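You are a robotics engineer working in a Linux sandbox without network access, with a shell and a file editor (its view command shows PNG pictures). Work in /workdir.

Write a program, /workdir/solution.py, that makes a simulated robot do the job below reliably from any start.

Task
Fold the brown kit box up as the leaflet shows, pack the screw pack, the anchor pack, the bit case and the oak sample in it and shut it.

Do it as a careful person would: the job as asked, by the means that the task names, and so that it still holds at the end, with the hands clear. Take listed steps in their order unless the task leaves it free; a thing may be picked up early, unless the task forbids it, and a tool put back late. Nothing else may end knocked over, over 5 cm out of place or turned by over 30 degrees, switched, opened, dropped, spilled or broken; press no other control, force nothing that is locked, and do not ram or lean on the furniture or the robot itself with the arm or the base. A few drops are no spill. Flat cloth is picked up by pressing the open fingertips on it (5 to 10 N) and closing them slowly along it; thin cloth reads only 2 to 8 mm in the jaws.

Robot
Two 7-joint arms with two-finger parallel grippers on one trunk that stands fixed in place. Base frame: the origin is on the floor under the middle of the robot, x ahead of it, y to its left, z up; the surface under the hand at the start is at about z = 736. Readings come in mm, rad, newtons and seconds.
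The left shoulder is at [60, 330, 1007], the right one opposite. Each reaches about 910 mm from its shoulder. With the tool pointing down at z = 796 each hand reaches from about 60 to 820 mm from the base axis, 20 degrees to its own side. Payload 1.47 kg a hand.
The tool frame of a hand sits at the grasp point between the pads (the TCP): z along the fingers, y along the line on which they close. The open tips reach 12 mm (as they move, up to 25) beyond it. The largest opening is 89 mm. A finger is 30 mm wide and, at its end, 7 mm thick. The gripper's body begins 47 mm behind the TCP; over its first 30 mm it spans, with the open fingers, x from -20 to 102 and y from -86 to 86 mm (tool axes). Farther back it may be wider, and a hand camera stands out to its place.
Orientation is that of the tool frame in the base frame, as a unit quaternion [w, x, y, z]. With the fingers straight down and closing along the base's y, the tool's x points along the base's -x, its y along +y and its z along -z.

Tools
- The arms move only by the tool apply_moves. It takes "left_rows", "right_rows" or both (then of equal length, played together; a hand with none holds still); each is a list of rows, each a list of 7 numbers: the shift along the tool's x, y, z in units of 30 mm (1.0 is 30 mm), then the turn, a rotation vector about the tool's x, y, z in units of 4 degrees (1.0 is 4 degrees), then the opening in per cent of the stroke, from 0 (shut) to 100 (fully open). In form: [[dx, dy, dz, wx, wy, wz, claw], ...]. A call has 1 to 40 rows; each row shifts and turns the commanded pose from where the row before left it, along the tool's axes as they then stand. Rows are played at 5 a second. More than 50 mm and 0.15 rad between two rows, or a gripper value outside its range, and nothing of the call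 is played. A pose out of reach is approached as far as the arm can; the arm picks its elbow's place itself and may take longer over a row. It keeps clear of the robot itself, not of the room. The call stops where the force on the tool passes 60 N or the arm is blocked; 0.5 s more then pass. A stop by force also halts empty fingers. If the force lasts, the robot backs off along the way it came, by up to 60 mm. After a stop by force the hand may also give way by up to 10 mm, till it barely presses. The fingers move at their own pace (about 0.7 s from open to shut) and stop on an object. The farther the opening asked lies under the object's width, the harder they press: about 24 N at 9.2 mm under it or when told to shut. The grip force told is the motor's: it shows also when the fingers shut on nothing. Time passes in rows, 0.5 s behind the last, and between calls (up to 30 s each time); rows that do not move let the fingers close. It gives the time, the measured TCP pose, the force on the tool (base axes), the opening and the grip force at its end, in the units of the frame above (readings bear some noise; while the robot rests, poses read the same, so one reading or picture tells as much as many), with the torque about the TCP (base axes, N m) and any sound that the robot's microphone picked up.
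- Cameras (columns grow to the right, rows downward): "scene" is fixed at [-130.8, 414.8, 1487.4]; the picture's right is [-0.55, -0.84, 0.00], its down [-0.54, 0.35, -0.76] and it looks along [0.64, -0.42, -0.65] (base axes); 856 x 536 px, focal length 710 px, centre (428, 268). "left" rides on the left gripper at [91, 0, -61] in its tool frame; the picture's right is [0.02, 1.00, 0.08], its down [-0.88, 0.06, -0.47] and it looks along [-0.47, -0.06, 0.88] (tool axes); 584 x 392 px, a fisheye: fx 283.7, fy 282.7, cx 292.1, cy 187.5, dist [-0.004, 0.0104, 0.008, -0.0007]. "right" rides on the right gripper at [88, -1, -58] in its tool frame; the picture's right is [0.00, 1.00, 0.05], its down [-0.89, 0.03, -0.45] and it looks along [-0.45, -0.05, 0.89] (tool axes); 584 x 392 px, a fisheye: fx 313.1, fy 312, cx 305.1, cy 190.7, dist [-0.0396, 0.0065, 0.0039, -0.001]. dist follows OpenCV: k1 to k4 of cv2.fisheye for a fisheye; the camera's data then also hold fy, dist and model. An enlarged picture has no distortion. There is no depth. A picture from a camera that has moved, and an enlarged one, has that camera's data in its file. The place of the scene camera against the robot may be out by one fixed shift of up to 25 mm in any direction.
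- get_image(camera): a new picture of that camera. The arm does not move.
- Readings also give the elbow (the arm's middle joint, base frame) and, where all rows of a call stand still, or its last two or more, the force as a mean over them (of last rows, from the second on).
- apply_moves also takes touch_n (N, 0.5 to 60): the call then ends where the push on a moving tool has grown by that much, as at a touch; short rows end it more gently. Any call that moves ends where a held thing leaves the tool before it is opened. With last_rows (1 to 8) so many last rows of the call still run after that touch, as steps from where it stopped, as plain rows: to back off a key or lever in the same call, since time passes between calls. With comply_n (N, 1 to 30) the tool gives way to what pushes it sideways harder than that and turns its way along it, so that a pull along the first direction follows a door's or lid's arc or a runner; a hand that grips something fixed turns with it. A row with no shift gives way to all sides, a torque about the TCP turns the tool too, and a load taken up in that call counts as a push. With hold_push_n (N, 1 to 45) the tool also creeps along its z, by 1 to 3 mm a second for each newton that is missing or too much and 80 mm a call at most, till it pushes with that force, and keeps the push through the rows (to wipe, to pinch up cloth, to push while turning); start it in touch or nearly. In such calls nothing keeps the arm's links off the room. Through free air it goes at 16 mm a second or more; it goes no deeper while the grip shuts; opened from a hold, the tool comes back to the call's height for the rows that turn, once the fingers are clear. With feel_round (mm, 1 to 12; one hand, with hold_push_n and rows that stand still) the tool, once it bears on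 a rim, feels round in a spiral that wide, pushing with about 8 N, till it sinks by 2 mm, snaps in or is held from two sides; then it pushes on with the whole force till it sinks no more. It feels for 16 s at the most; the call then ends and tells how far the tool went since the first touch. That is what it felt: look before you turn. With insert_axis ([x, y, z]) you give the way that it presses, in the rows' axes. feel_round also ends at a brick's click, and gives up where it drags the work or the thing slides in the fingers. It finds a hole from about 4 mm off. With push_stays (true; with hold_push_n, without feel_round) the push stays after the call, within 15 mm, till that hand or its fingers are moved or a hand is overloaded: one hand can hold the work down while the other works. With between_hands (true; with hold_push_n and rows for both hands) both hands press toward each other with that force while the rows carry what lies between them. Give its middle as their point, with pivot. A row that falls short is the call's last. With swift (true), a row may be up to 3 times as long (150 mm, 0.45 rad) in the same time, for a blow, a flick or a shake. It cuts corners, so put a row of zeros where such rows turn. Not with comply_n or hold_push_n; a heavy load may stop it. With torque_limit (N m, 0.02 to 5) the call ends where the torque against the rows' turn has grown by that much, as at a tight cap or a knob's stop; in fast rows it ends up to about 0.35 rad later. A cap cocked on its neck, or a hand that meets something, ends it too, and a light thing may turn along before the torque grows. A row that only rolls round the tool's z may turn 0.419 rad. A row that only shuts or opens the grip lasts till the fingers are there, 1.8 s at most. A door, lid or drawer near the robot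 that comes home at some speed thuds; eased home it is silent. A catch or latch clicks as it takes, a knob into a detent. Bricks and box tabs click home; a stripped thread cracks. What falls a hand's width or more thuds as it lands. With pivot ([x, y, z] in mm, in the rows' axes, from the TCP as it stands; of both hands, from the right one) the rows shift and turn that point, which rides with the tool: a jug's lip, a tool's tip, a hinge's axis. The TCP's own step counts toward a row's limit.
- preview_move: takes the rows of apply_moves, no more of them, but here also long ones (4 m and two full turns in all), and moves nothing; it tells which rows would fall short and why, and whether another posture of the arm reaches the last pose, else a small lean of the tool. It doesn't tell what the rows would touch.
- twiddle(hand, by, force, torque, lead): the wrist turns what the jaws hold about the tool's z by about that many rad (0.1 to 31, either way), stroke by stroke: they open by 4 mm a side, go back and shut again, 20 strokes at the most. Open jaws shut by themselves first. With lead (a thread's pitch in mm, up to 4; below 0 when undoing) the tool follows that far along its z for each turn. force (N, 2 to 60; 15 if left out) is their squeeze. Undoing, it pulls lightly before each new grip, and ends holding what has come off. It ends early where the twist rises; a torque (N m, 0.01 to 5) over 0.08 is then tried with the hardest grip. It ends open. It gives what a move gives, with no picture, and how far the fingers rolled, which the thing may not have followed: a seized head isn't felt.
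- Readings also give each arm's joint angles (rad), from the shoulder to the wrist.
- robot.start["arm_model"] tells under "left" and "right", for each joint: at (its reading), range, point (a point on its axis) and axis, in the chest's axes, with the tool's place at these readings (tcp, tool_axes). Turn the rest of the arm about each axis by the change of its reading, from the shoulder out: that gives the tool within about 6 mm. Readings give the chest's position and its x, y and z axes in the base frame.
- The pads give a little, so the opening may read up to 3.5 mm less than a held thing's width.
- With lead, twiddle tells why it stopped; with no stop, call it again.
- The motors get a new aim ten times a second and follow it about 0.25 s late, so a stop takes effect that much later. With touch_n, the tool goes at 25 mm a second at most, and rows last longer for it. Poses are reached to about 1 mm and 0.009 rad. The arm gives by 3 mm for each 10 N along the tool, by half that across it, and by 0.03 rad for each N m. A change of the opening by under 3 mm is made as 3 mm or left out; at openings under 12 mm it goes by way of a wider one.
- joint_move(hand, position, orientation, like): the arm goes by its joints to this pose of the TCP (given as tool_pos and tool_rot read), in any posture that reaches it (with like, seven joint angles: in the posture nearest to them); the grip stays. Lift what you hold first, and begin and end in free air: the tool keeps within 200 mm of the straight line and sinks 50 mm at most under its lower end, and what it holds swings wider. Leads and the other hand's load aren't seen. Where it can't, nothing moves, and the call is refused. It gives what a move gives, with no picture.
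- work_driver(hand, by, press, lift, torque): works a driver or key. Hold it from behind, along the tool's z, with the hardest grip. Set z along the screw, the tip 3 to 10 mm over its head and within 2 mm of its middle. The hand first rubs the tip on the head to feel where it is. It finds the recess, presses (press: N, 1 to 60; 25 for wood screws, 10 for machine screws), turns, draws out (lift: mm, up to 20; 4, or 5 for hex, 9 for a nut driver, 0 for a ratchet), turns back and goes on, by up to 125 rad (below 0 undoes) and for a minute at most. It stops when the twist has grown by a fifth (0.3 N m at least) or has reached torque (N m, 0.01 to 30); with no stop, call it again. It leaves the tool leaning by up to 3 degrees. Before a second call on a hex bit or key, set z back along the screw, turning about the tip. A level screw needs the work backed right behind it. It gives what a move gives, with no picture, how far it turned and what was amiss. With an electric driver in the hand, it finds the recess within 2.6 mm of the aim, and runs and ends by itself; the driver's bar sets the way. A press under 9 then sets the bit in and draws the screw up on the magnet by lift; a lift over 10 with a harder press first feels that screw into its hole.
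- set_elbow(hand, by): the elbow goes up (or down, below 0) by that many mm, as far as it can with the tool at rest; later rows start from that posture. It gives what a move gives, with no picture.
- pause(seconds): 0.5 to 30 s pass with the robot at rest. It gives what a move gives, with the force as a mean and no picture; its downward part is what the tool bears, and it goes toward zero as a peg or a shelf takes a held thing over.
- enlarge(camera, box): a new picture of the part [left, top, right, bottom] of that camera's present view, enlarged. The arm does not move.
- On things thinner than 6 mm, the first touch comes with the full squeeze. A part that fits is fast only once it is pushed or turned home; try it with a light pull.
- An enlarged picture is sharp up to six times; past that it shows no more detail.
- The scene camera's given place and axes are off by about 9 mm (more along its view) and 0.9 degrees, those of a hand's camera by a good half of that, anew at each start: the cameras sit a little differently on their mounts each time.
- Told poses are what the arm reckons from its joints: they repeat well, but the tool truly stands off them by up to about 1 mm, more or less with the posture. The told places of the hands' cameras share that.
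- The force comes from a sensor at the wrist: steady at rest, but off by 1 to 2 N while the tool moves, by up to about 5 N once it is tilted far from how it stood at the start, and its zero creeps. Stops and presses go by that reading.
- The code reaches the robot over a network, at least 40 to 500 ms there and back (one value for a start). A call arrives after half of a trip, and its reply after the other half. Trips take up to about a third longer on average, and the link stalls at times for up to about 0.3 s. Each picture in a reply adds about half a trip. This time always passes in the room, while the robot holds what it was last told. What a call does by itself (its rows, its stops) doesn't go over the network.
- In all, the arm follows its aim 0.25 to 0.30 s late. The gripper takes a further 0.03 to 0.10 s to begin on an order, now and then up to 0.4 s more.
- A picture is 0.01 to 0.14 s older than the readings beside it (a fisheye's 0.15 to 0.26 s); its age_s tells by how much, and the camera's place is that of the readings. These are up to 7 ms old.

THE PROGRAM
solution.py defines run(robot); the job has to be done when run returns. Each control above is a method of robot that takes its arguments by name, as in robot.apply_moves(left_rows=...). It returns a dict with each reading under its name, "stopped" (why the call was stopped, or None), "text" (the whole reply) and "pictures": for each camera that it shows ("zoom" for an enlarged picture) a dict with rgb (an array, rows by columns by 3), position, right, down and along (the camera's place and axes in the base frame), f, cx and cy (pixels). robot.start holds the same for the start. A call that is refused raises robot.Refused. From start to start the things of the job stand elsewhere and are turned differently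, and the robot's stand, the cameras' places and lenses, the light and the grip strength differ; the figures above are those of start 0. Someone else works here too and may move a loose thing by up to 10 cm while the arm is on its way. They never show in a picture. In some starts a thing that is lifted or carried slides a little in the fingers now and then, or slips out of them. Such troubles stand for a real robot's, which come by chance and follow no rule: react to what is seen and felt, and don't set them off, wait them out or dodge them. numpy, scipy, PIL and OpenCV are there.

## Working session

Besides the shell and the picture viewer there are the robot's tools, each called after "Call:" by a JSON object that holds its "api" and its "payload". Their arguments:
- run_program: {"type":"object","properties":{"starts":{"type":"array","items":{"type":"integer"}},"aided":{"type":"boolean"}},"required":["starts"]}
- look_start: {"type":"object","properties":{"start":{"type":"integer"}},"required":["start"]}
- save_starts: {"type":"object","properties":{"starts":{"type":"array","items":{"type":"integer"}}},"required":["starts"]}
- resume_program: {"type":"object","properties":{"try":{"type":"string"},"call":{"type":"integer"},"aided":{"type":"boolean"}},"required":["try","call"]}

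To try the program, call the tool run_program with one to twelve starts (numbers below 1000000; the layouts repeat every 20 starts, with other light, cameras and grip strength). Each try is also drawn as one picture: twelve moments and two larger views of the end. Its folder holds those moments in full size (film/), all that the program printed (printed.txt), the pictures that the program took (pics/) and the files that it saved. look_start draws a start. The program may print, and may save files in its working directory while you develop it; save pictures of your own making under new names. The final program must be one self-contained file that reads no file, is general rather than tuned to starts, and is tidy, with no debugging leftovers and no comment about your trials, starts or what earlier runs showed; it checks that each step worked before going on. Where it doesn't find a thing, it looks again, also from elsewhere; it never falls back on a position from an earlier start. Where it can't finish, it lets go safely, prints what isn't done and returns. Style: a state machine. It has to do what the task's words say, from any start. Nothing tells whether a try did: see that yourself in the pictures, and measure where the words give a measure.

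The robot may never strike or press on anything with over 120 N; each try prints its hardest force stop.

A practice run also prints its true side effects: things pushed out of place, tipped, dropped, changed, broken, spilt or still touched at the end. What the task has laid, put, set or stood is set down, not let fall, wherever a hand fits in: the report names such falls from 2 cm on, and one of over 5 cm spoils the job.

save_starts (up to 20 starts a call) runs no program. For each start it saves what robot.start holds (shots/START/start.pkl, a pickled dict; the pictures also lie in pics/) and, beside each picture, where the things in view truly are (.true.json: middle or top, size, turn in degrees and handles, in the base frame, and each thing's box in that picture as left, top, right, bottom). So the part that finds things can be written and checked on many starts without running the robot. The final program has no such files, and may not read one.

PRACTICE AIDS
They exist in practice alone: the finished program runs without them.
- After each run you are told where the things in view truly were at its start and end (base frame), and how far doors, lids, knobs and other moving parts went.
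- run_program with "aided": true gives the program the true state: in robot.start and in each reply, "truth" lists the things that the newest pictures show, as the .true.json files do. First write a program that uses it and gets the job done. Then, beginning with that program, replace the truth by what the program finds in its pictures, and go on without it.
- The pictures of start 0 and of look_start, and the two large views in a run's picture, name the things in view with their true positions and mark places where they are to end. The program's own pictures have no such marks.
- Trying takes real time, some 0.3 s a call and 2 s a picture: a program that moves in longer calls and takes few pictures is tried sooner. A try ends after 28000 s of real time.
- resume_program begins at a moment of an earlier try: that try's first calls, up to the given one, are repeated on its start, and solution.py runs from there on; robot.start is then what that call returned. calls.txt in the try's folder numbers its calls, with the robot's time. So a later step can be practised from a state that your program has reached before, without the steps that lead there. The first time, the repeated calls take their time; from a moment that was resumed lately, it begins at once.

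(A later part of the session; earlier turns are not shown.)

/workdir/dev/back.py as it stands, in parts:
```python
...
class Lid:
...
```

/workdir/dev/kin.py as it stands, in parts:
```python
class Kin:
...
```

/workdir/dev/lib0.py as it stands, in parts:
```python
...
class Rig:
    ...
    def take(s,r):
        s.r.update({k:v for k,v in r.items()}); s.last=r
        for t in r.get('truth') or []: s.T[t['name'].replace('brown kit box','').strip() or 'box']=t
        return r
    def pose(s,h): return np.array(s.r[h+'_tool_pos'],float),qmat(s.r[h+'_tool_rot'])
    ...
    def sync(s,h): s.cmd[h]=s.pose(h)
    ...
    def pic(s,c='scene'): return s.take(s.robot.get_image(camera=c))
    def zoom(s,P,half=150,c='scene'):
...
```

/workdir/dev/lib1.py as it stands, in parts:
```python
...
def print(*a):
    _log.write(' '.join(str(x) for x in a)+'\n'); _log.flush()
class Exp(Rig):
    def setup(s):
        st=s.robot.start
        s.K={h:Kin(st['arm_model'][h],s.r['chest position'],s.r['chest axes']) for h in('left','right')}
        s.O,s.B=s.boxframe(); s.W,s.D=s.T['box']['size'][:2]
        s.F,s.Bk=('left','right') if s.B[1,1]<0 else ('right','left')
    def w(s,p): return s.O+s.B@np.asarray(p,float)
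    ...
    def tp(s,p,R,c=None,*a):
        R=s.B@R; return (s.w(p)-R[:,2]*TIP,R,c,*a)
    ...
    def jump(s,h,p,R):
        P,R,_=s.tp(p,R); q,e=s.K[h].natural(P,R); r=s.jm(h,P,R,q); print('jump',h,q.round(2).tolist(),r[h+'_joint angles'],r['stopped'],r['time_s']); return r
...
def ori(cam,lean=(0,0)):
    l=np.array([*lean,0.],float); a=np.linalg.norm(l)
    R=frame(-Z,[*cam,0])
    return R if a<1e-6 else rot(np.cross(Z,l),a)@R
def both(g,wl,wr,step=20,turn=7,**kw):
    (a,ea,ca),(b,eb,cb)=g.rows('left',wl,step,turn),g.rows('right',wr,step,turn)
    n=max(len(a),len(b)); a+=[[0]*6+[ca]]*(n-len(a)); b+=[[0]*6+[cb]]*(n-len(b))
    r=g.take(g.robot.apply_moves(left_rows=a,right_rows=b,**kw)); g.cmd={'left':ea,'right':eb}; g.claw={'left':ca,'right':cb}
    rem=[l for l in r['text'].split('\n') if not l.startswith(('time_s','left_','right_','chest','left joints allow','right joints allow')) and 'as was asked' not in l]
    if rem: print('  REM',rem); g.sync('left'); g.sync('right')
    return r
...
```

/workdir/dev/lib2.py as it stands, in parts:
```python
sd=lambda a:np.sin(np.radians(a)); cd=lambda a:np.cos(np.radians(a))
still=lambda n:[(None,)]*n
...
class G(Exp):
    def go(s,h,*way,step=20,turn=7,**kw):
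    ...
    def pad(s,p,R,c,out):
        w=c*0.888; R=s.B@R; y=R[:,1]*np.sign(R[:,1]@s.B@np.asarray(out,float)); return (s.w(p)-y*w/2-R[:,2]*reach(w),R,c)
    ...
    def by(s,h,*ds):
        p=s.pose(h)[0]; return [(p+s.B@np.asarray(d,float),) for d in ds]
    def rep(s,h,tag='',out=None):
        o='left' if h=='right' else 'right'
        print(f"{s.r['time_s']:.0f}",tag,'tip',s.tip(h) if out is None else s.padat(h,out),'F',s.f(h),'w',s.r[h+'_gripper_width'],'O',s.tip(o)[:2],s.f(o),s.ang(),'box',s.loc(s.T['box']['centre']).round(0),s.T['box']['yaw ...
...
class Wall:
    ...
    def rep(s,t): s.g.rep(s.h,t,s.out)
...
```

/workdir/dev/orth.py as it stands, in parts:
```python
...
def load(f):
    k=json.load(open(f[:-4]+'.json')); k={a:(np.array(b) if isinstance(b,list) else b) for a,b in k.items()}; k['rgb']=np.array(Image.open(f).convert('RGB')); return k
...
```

View /workdir/dev/v.png

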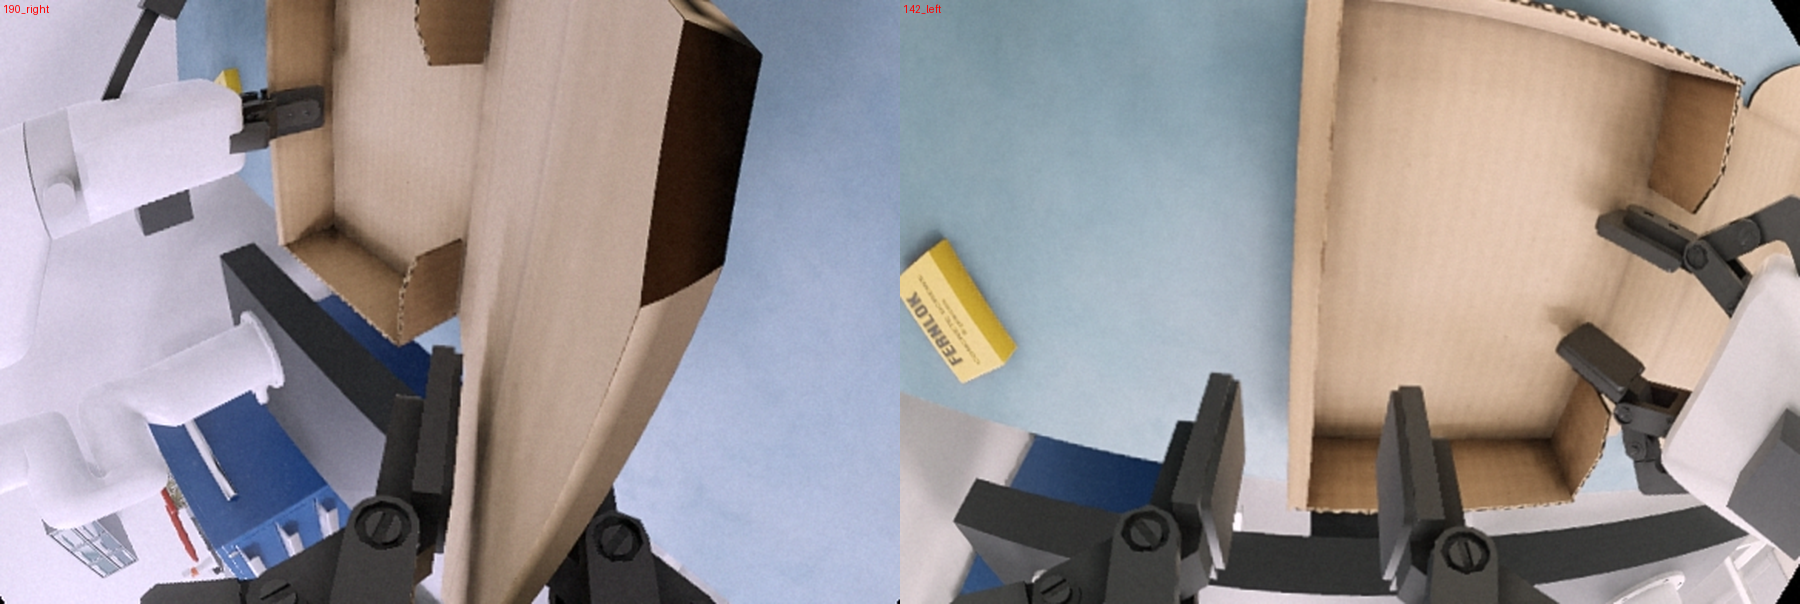

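```bash
cd /workdir
cat > dev/shut.py <<'E'
def lidpt(g,H,b,l,f,s,off=1.5):
    # outer face of the lid (s<=L) or flap (s>L)
    lid=Lid(g,H,b,l)
    if s<=lid.L: return lid.o+lid.S*s-lid.N*off
    a=lid.a+f; return lid.o+lid.S*lid.L+(s-lid.L)*np.array([0,cd(a),sd(a)])-off*np.array([0,-sd(a),cd(a)])
def bfork(g,H,l,r1=7,r2=66):
    P1=np.array([0,g.D/2+1.5,1.5+H-r1]); d=lidpt(g,H,90,l,0,r2)-P1
    return g.pad(P1,ori((-1,0),(0,np.degrees(np.arctan2(d[2],-d[1])))),np.linalg.norm(d)/.888,Y)
def shut(g,H):
    F,B,D=g.F,g.Bk,g.D; L=D-10; look=lambda:g.zoom(g.w([0,20,60]),150)
    RF=ori((-1,0),(0,-56))
    g.go(F,g.tp([0,-D/2-40,90],RF,0),g.tp([0,-D/2-20,35],RF,0),g.tp([0,-D/2-5,35],RF,0),step=30,turn=8); g.rep(F,'backstop')
    RB=ori((-1,0),(0,52))
    def push(b,l,c,off=1.5): return g.pad(lidpt(g,H,b,l,0,66,off),RB,c,-Y)
    g.go(B,g.tp([0,D/2+230,200],ori((-1,0),(0,30)),0),g.tp([0,D/2+210,60],RB,0),step=40,turn=8); g.rep(B,'behind')
    g.go(B,g.tp([0,D/2+110,60],RB,0),push(41,8,0,8),push(60,15,20,7)); g.rep(B,'60'); 
    g.go(B,push(78,30,50,5)); g.pic(F); g.rep(B,'78'); look()
    g.go(B,push(88,45,70,3)); g.rep(B,'88')
    g.go(B,bfork(g,H,55),step=8); g.pic(); g.rep(B,'fork55'); look()
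    R=ori((-1,0),(0,-45))
    def ft(l,f,r,off=0): return g.tp(lidpt(g,H,90,l,f,L+r,1.5+off+5*abs(sd(l+f-135))),R,0)
    g.go(F,g.tp([0,-D/2-45,40],RF,0),g.tp([0,-D/2-45,165],R,0),ft(55,43,28,20),step=30); g.rep(F,'above')
    for l,f,r in ((55,43,28),(55,60,28),(56,80,28),(58,100,26),(60,112,23)):
        g.go(F,ft(l,f,r),step=8); g.rep(F,f'{l,f}')
    look()
    for l,f,r in ((67,112,21),(74,110,20),(80,104,20)):
        g.sync(F); g.sync(B); both(g,*[{F:[ft(l,f,r)],B:[bfork(g,H,l)]}[h] for h in('left','right')],step=6,turn=3); g.rep(F,f'{l,f}'); g.rep(B)
    look()
    g.go(F,*g.by(F,[0,-25,5])); g.rep(F,'off')
    for l in (85,90,92): g.go(B,bfork(g,H,l),step=4); g.rep(B,f'{l}')
    g.go(B,*g.by(B,[0,5,5],[0,40,100])); g.take(g.robot.pause(seconds=5)); g.pic(); g.rep(B,'free'); look(); g.pic(F); g.pic(B)
E
cat > dev/e7.py <<'E'
def run(robot):
    g=G(robot); g.pic(); g.setup(); F,B=g.F,g.Bk; W,D=g.W,g.D; g.O[2]=740
    H=49.5
    g.go(F,(None,None,55)); g.go(F,*g.by(F,[0,0,80]))
    shut(g,H)
E
dev/x dev/front.py dev/back.py dev/shut.py dev/e7.py
```

```text
(no output)
```

Call:
{"api": "resume_program", "payload": {"try": "041_start148", "call": 192, "aided": true}}

```text
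start 148: the program ran to its end; ended at 354 s after 36 calls; force stops 0; side effects: none; picture: runs/042_start148/film.png
truly, at the start (base frame, mm): brown kit box middle [464.0, 28.0, 741.0], turned 180.0 degrees; screw pack middle [437.0, 307.0, 749.0], turned 26.0 degrees; brown kit box inside top [464.0, 26.0, 743.0], turned 180.0 degrees; anchor pack middle [544.0, -363.0, 750.0], turned -73.0 degrees; bit case middle [624.0, -342.0, 749.0], turned 81.0 degrees; oak sample middle [663.0, 338.0, 749.0], turned -96.0 degrees; brown kit box left lid wing middle [585.0, -173.0, 741.0], turned to 0.0 degrees (shut 90.0, open 0.0); leaflet middle [829.0, -150.0, 873.0], turned -97.0 degrees; brown kit box left back ear middle [595.0, -73.0, 741.0], turned to 0.0 degrees (shut 90.0, open 0.0); brown kit box lid flap middle [463.0, -261.0, 741.0], turned to 0.0 degrees (shut 90.0, open 0.0); brown kit box lid middle [463.0, -170.0, 741.0], turned to 0.0 degrees (shut 90.0, open 0.0); brown kit box inner wall middle [464.0, 184.0, 741.0], turned to -0.0 degrees (shut 90.0, open 0.0); brown kit box wall top middle [464.0, 157.0, 741.0], turned to -0.0 degrees (shut 90.0, open 0.0); brown kit box front wall middle [464.0, 129.0, 741.0], turned to -0.0 degrees (shut 90.0, open 0.0); brown kit box right front ear middle [332.0, 132.0, 741.0], turned to -0.0 degrees (shut 90.0, open 0.0); brown kit box back wall middle [463.0, -74.0, 741.0], turned to -0.0 degrees (shut 90.0, open 0.0)
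truly, at the end (base frame, mm): brown kit box middle [453.0, 105.0, 741.0], turned -177.0 degrees; screw pack middle [437.0, 307.0, 749.0], turned 26.0 degrees; anchor pack middle [544.0, -363.0, 750.0], turned -73.0 degrees; bit case middle [624.0, -342.0, 749.0], turned 81.0 degrees; oak sample middle [663.0, 338.0, 749.0], turned -96.0 degrees; brown kit box wall top middle [448.0, 179.0, 790.0], turned to 89.2 degrees (shut 90.0, open 0.0); brown kit box front wall middle [448.0, 182.0, 766.0], turned to 89.4 degrees (shut 90.0, open 0.0); brown kit box inner wall middle [449.0, 175.0, 766.0], turned to 90.0 degrees (shut 90.0, open 0.0); brown kit box lid flap middle [449.0, 170.0, 768.0], turned to 86.3 degrees (shut 90.0, open 0.0); brown kit box left front ear middle [525.0, 183.0, 766.0], turned to 89.6 degrees (shut 90.0, open 0.0); brown kit box lid middle [453.0, 98.0, 789.0], turned to 93.4 degrees (shut 90.0, open 0.0); brown kit box back wall middle [457.0, 28.0, 766.0], turned to 87.5 degrees (shut 90.0, open 0.0); brown kit box left lid wing middle [555.0, 107.0, 771.0], turned to 92.3 degrees (shut 90.0, open 0.0); brown kit box right lid wing middle [351.0, 95.0, 771.0], turned to 91.9 degrees (shut 90.0, open 0.0); brown kit box left side middle [560.0, 111.0, 766.0], turned to 89.7 degrees (shut 90.0, open 0.0); brown kit box right side middle [345.0, 99.0, 766.0], turned to 89.6 degrees (shut 90.0, open 0.0)
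truly, parts that move: brown kit box left lid wing turns from 90 (shut) to 0 (open) degrees: 0 at the start, 0 to 168.2 on the way, 92.3 at the end; brown kit box left back ear turns from 90 (shut) to 0 (open) degrees: 0 at the start, 0 to 90.1 on the way, 89.4 at the end; brown kit box lid flap turns from 90 (shut) to 0 (open) degrees: 0 at the start, 0 to 104.4 on the way, 86.3 at the end; brown kit box lid turns from 90 (shut) to 0 (open) degrees: 0 at the start, 0 to 93.4 on the way, 93.4 at the end; brown kit box inner wall turns from 90 (shut) to 0 (open) degrees: -0 at the start, -0 to 90.1 on the way, 90 at the end; brown kit box wall top turns from 90 (shut) to 0 (open) degrees: -0 at the start, -0 to 93.4 on the way, 89.2 at the end; brown kit box front wall turns from 90 (shut) to 0 (open) degrees: -0 at the start, -0 to 89.5 on the way, 89.4 at the end; brown kit box right front ear turns from 90 (shut) to 0 (open) degrees: -0 at the start, -0 to 89.6 on the way, 89.6 at the end
```

```bash
cd /workdir && dev/show 4 480 's/ (fw|iw|lfe|rfe|ls|rs|wt|lbe|rbe)=[0-9]+//g'
```

```text
/workdir/runs/042_start148
317 backstop tip [ -0.1 -81.1 34.9] F [-0.1 -0.1 0.2] w 0.0 llw=93 lid=7 lf=43 rlw=92 box [0. 0. 1.] -177.0 0
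319 behind tip [ -0.8 286.7 59.9] F [ 1.5 -0.2 0.8] w 0.0 llw=93 lid=7 lf=43 rlw=92 box [0. 0. 1.] -177.0 0
322 60 tip [ 0.1 131.6 100.7] F [1.6 0.4 0.2] w 18.0 bw=59 llw=93 lid=9 lf=43 rlw=92 box [0. 2. 8.] -177.0 5
323 78 tip [ 0.3 84.5 96.3] F [1.7 1. 0.7] w 44.7 bw=86 llw=93 lid=12 lf=43 rlw=92 box [0. 2. 7.] -177.0 4
325 88 tip [-1.1 52.4 74.5] F [1.6 3. 1.4] w 62.3 bw=90 llw=93 lid=38 lf=43 rlw=92 box [-1. 0. 6.] -177.0 4
326 fork55 tip [ 0.6 45.5 62.3] F [1.9 2.1 1.6] w 71.9 bw=90 llw=93 lid=51 lf=43 rlw=92 box [-1. -2. 2.] -177.0 0
329 above tip [ 0.1 -69.7 154.1] F [ 0.2 -0.6 0.5] w 0.0 bw=90 llw=93 lid=46 lf=44 rlw=92 box [ -1. -16. 1.] -177.0 0
330 (55, 43) tip [ 0. -69.4 132.3] F [-0.2 -0.1 1.1] w 0.0 bw=90 llw=93 lid=53 lf=51 rlw=92 box [-1. -5. 1.] -177.0 0
332 (55, 60) tip [ 0. -67.8 124.5] F [-0.1 -0.9 1.1] w 0.0 bw=90 llw=93 lid=56 lf=52 rlw=92 box [-1. 0. 1.] -177.0 0
333 (56, 80) tip [ 0.1 -63.5 112.3] F [-0.6 -2.6 2.1] w 0.0 bw=90 llw=93 lid=57 lf=71 rlw=92 box [-1. 1. 1.] -177.0 0
334 (58, 100) tip [ -0.9 -59.5 105. ] F [-0.7 -4.9 3. ] w 0.0 bw=90 llw=93 lid=59 lf=84 rlw=92 box [-2. 2. 1.] -177.0 0
335 (60, 112) tip [ -0.5 -55.1 100.9] F [-1.3 -5.8 3.3] w 0.0 bw=89 llw=93 lid=61 lf=97 rlw=92 box [-1. 3. 1.] -177.0 0
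337 (67, 112) tip [ 1.1 -60.6 83.7] F [-0. -6.2 1. ] w 0.0 bw=90 llw=93 lid=66 lf=104 rlw=92 box [0. 1. 2.] -176.0 0
337 tip [ 0.1 43.9 55.8] F [1.3 6.3 0.4] w 71.6 bw=90 llw=93 lid=66 lf=104 rlw=92 box [0. 1. 2.] -176.0 0
338 (74, 110) tip [ 1. -64.3 69.9] F [-0.6 -5.6 -0.3] w 0.0 bw=90 llw=93 lid=72 lf=104 rlw=92 box [-1. 1. 1.] -176.0 0
338 tip [-0.2 43.2 53.2] F [1.7 5.5 1.7] w 70.8 bw=90 llw=93 lid=72 lf=104 rlw=92 box [-1. 1. 1.] -176.0 0
340 (80, 104) tip [ 0. -67.5 56. ] F [ 0.1 -4.5 1.2] w 0.0 bw=90 llw=93 lid=78 lf=99 rlw=92 box [-2. 2. 1.] -177.0 0
340 tip [-0.6 43.1 49.9] F [0.1 5.1 3.4] w 70.8 bw=90 llw=93 lid=78 lf=99 rlw=92 box [-2. 2. 1.] -177.0 0
 REM ['stopped in row 2 (right hand): the held thing left the tool; the commanded pose is now the measured one']
342 off tip [ 0.1 -92.5 60.8] F [ 0. 0.1 -0.3] w 0.0 bw=86 llw=93 lid=82 lf=92 rlw=92 box [ 1. -5. 1.] -177.0 0
343 85 tip [-0. 42.8 46.6] F [ 0.5 -0.4 2.5] w 69.3 bw=87 llw=92 lid=86 lf=91 rlw=92 box [-0. -5. 1.] -176.0 0
344 90 tip [-0.8 45.6 42.2] F [0.1 1. 0.9] w 68.7 bw=87 llw=92 lid=93 lf=87 rlw=92 box [-2. -2. 1.] -177.0 0
345 92 tip [ 0.7 42.2 42.1] F [ 0.3 -0.3 1.4] w 69.3 bw=88 llw=92 lid=93 lf=86 rlw=92 box [-0. -5. 1.] -177.0 0
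353 free tip [ 0.8 81.8 141.6] F [0.3 0.1 0. ] w 68.7 bw=88 llw=92 lid=93 lf=86 rlw=92 box [-0. -4. 1.] -177.0 0
228 353.8 s get_image
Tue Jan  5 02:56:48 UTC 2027
```

View /workdir/dev/v.png

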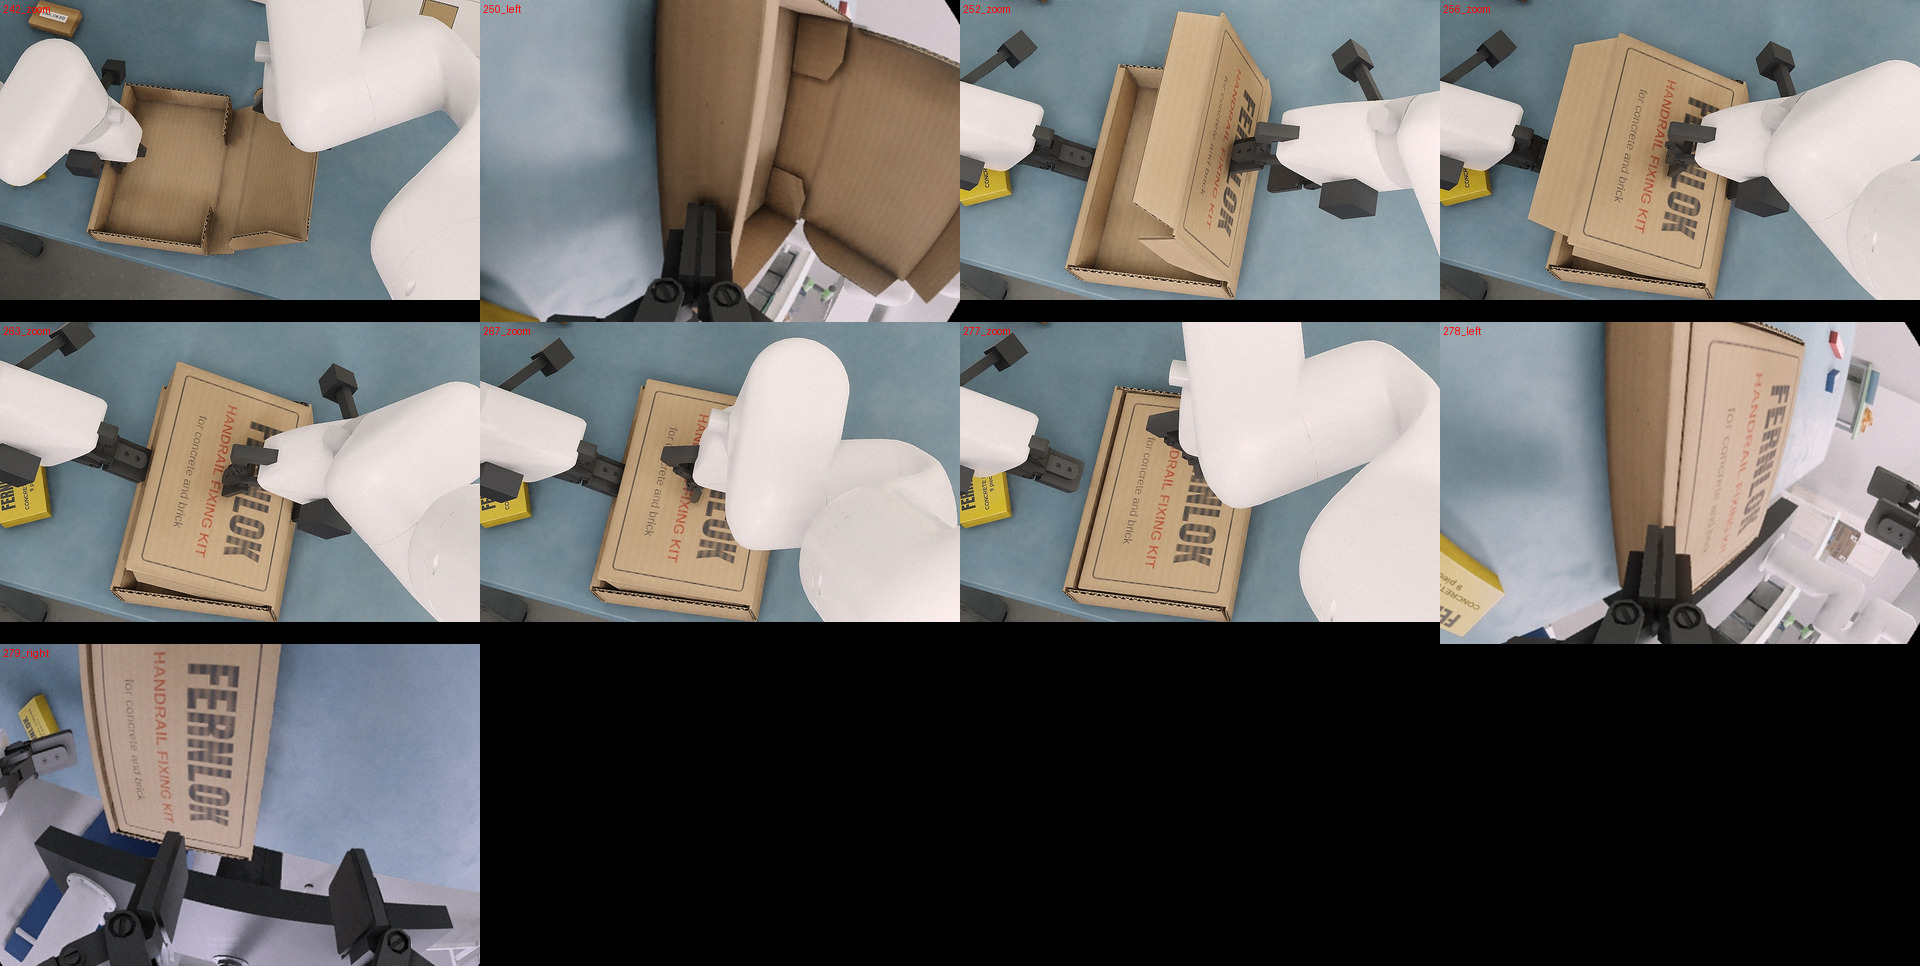

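```bash
cd /workdir
python3 - <<'E'
import pickle,os,numpy as np
for s in sorted(map(int,os.listdir('shots'))):
    st=pickle.load(open(f'shots/{s}/start.pkl','rb'))
    print(s,*[f"{np.round(st[h+'_tool_pos']).astype(int).tolist()} {np.round(st[h+'_tool_rot'],1).tolist()}" for h in('left','right')],np.round(st['chest position']).tolist())
print(st['pictures']['left'].keys())
E
cat > dev/e8.py <<'E'
import pickle
def run(robot):
    g=G(robot); st=robot.start
    g.K={h:Kin(st['arm_model'][h],g.r['chest position'],g.r['chest axes']) for h in('left','right')}
    g.O=np.array([0,0,740.]); g.B=np.eye(3); V=[]
    def shot(h):
        r=g.pic(h); V.append((h,r['pictures'][h],g.pose(h) if h!='scene' else None))
    for h,s in (('left',1),('right',-1)): g.jump(h,[450,50+s*230,270],ori((0,s)))
    both(g,[(None,None,0)]+still(3),[(None,None,0)])
    for h in('left','right','scene'): shot(h)
    both(g,*[[g.tp([480,50+s*170,200],ori((1,0)),0),(None,)] for s in(1,-1)],step=40,turn=8)
    for h in('left','right'): shot(h)
    both(g,*[[g.tp([480,50+s*130,130],ori((0,s),(0,s*10)),0),(None,)] for s in(1,-1)],step=40,turn=8)
    for h in('left','right'): shot(h)
    pickle.dump((V,g.T),open('views.pkl','wb'))
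E
dev/x dev/e8.py
```

```text
0 [464, 264, 1024] [0.0, 0.0, 1.0, -0.0] [462, -654, 1001] [0.0, 0.0, 1.0, 0.0] [-0.0, -0.0, 1007.0]
1 [370, 129, 1074] [0.0, 0.0, 1.0, -0.0] [434, -162, 1066] [0.0, 0.0, 1.0, 0.0] [-0.0, -0.0, 1007.0]
2 [380, 265, 1088] [0.0, 0.0, 1.0, 0.0] [448, -115, 1005] [0.0, 0.0, 1.0, 0.0] [0.0, -0.0, 1007.0]
3 [467, 221, 997] [0.0, -0.0, 1.0, 0.0] [381, -89, 1068] [0.0, 0.0, 1.0, 0.0] [0.0, 0.0, 1007.0]
4 [374, 117, 1070] [0.0, -0.0, 1.0, 0.0] [414, -208, 1024] [0.0, 0.0, 1.0, 0.0] [-0.0, -0.0, 1007.0]
5 [621, 189, 975] [0.0, 0.0, 1.0, 0.0] [429, -172, 1036] [0.0, 0.0, 1.0, 0.0] [0.0, -0.0, 1007.0]
6 [419, 197, 1029] [0.0, 0.0, 1.0, 0.0] [450, -108, 1016] [0.0, 0.0, 1.0, 0.0] [0.0, -0.0, 1007.0]
7 [420, 194, 1009] [0.0, 0.0, 1.0, 0.0] [441, -139, 1037] [0.0, 0.0, 1.0, 0.0] [0.0, 0.0, 1007.0]
8 [473, 169, 974] [0.0, 0.0, 1.0, 0.0] [446, -236, 989] [0.0, 0.0, 1.0, 0.0] [0.0, -0.0, 1007.0]
9 [413, 208, 1092] [0.0, 0.0, 1.0, 0.0] [348, -608, 1036] [0.0, -0.0, 1.0, 0.0] [0.0, -0.0, 1007.0]
10 [434, 161, 998] [0.0, 0.0, 1.0, 0.0] [468, -213, 1051] [0.0, 0.0, 1.0, 0.0] [-0.0, 0.0, 1007.0]
11 [452, 284, 1037] [0.0, 0.0, 1.0, -0.0] [442, -136, 1045] [-0.0, 0.0, 1.0, 0.0] [0.0, -0.0, 1007.0]
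12 [431, 167, 1019] [0.0, 0.0, 1.0, 0.0] [445, -128, 1018] [0.0, 0.0, 1.0, 0.0] [0.0, 0.0, 1007.0]
13 [396, 289, 1065] [0.0, 0.0, 1.0, 0.0] [455, -84, 1042] [0.0, -0.0, 1.0, 0.0] [-0.0, 0.0, 1007.0]
14 [380, 264, 1075] [-0.0, 0.0, 1.0, 0.0] [451, -100, 1032] [-0.0, -0.0, 1.0, -0.0] [-0.0, 0.0, 1007.0]
15 [471, 404, 1029] [0.0, 0.0, 1.0, 0.0] [458, -63, 987] [-0.0, 0.0, 1.0, -0.0] [-0.0, 0.0, 1007.0]
16 [493, 421, 1047] [0.0, 0.0, 1.0, 0.0] [510, -91, 986] [0.0, 0.0, 1.0, 0.0] [0.0, 0.0, 1007.0]
17 [416, 371, 1063] [0.0, -0.0, 1.0, 0.0] [462, 3, 1015] [0.0, 0.0, 1.0, 0.0] [0.0, 0.0, 1007.0]
18 [329, 627, 1062] [0.0, -0.0, 1.0, 0.0] [381, -92, 1075] [0.0, 0.0, 1.0, 0.0] [-0.0, 0.0, 1007.0]
19 [421, 329, 1014] [0.0, 0.0, 1.0, 0.0] [457, -65, 1030] [0.0, -0.0, 1.0, -0.0] [0.0, -0.0, 1007.0]
20 [412, 210, 1050] [0.0, 0.0, 1.0, 0.0] [434, -160, 1034] [0.0, 0.0, 1.0, 0.0] [0.0, -0.0, 1007.0]
24 [372, 122, 1085] [0.0, 0.0, 1.0, 0.0] [409, -216, 1072] [0.0, 0.0, 1.0, 0.0] [0.0, 0.0, 1007.0]
25 [552, 231, 978] [0.0, 0.0, 1.0, 0.0] [401, -230, 1070] [-0.0, 0.0, 1.0, -0.0] [0.0, 0.0, 1007.0]
28 [473, 238, 984] [0.0, -0.0, 1.0, 0.0] [467, -191, 1056] [0.0, 0.0, 1.0, 0.0] [0.0, -0.0, 1007.0]
37 [421, 396, 1020] [0.0, 0.0, 1.0, 0.0] [461, -37, 1013] [0.0, 0.0, 1.0, 0.0] [-0.0, 0.0, 1007.0]
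40 [506, 236, 998] [0.0, 0.0, 1.0, 0.0] [508, -220, 987] [0.0, 0.0, 1.0, -0.0] [-0.0, 0.0, 1007.0]
44 [449, 114, 1031] [0.0, -0.0, 1.0, 0.0] [416, -203, 1029] [0.0, 0.0, 1.0, 0.0] [-0.0, 0.0, 1007.0]
48 [425, 184, 1068] [0.0, 0.0, 1.0, 0.0] [424, -186, 1030] [0.0, 0.0, 1.0, 0.0] [-0.0, -0.0, 1007.0]
57 [449, 467, 991] [0.0, -0.0, 1.0, 0.0] [460, 43, 1036] [0.0, -0.0, 1.0, 0.0] [-0.0, 0.0, 1007.0]
68 [412, 210, 1027] [0.0, 0.0, 1.0, 0.0] [549, -227, 996] [0.0, 0.0, 1.0, 0.0] [-0.0, -0.0, 1007.0]
88 [436, 154, 1021] [0.0, 0.0, 1.0, 0.0] [459, -243, 1036] [0.0, 0.0, 1.0, 0.0] [0.0, 0.0, 1007.0]
108 [419, 194, 1078] [-0.0, 0.0, 1.0, 0.0] [458, -188, 1054] [0.0, 0.0, 1.0, 0.0] [-0.0, -0.0, 1007.0]
128 [574, 220, 977] [0.0, 0.0, 1.0, 0.0] [439, -148, 1007] [0.0, 0.0, 1.0, -0.0] [0.0, 0.0, 1007.0]
148 [422, 190, 1040] [0.0, 0.0, 1.0, 0.0] [619, -221, 987] [0.0, 0.0, 1.0, 0.0] [0.0, -0.0, 1007.0]
168 [477, 221, 1006] [0.0, 0.0, 1.0, 0.0] [413, -210, 1050] [0.0, 0.0, 1.0, 0.0] [-0.0, 0.0, 1007.0]
dict_keys(['position', 'right', 'down', 'along', 'f', 'cx', 'cy', 'fy', 'dist', 'model', 'age_s', 'rgb'])
```

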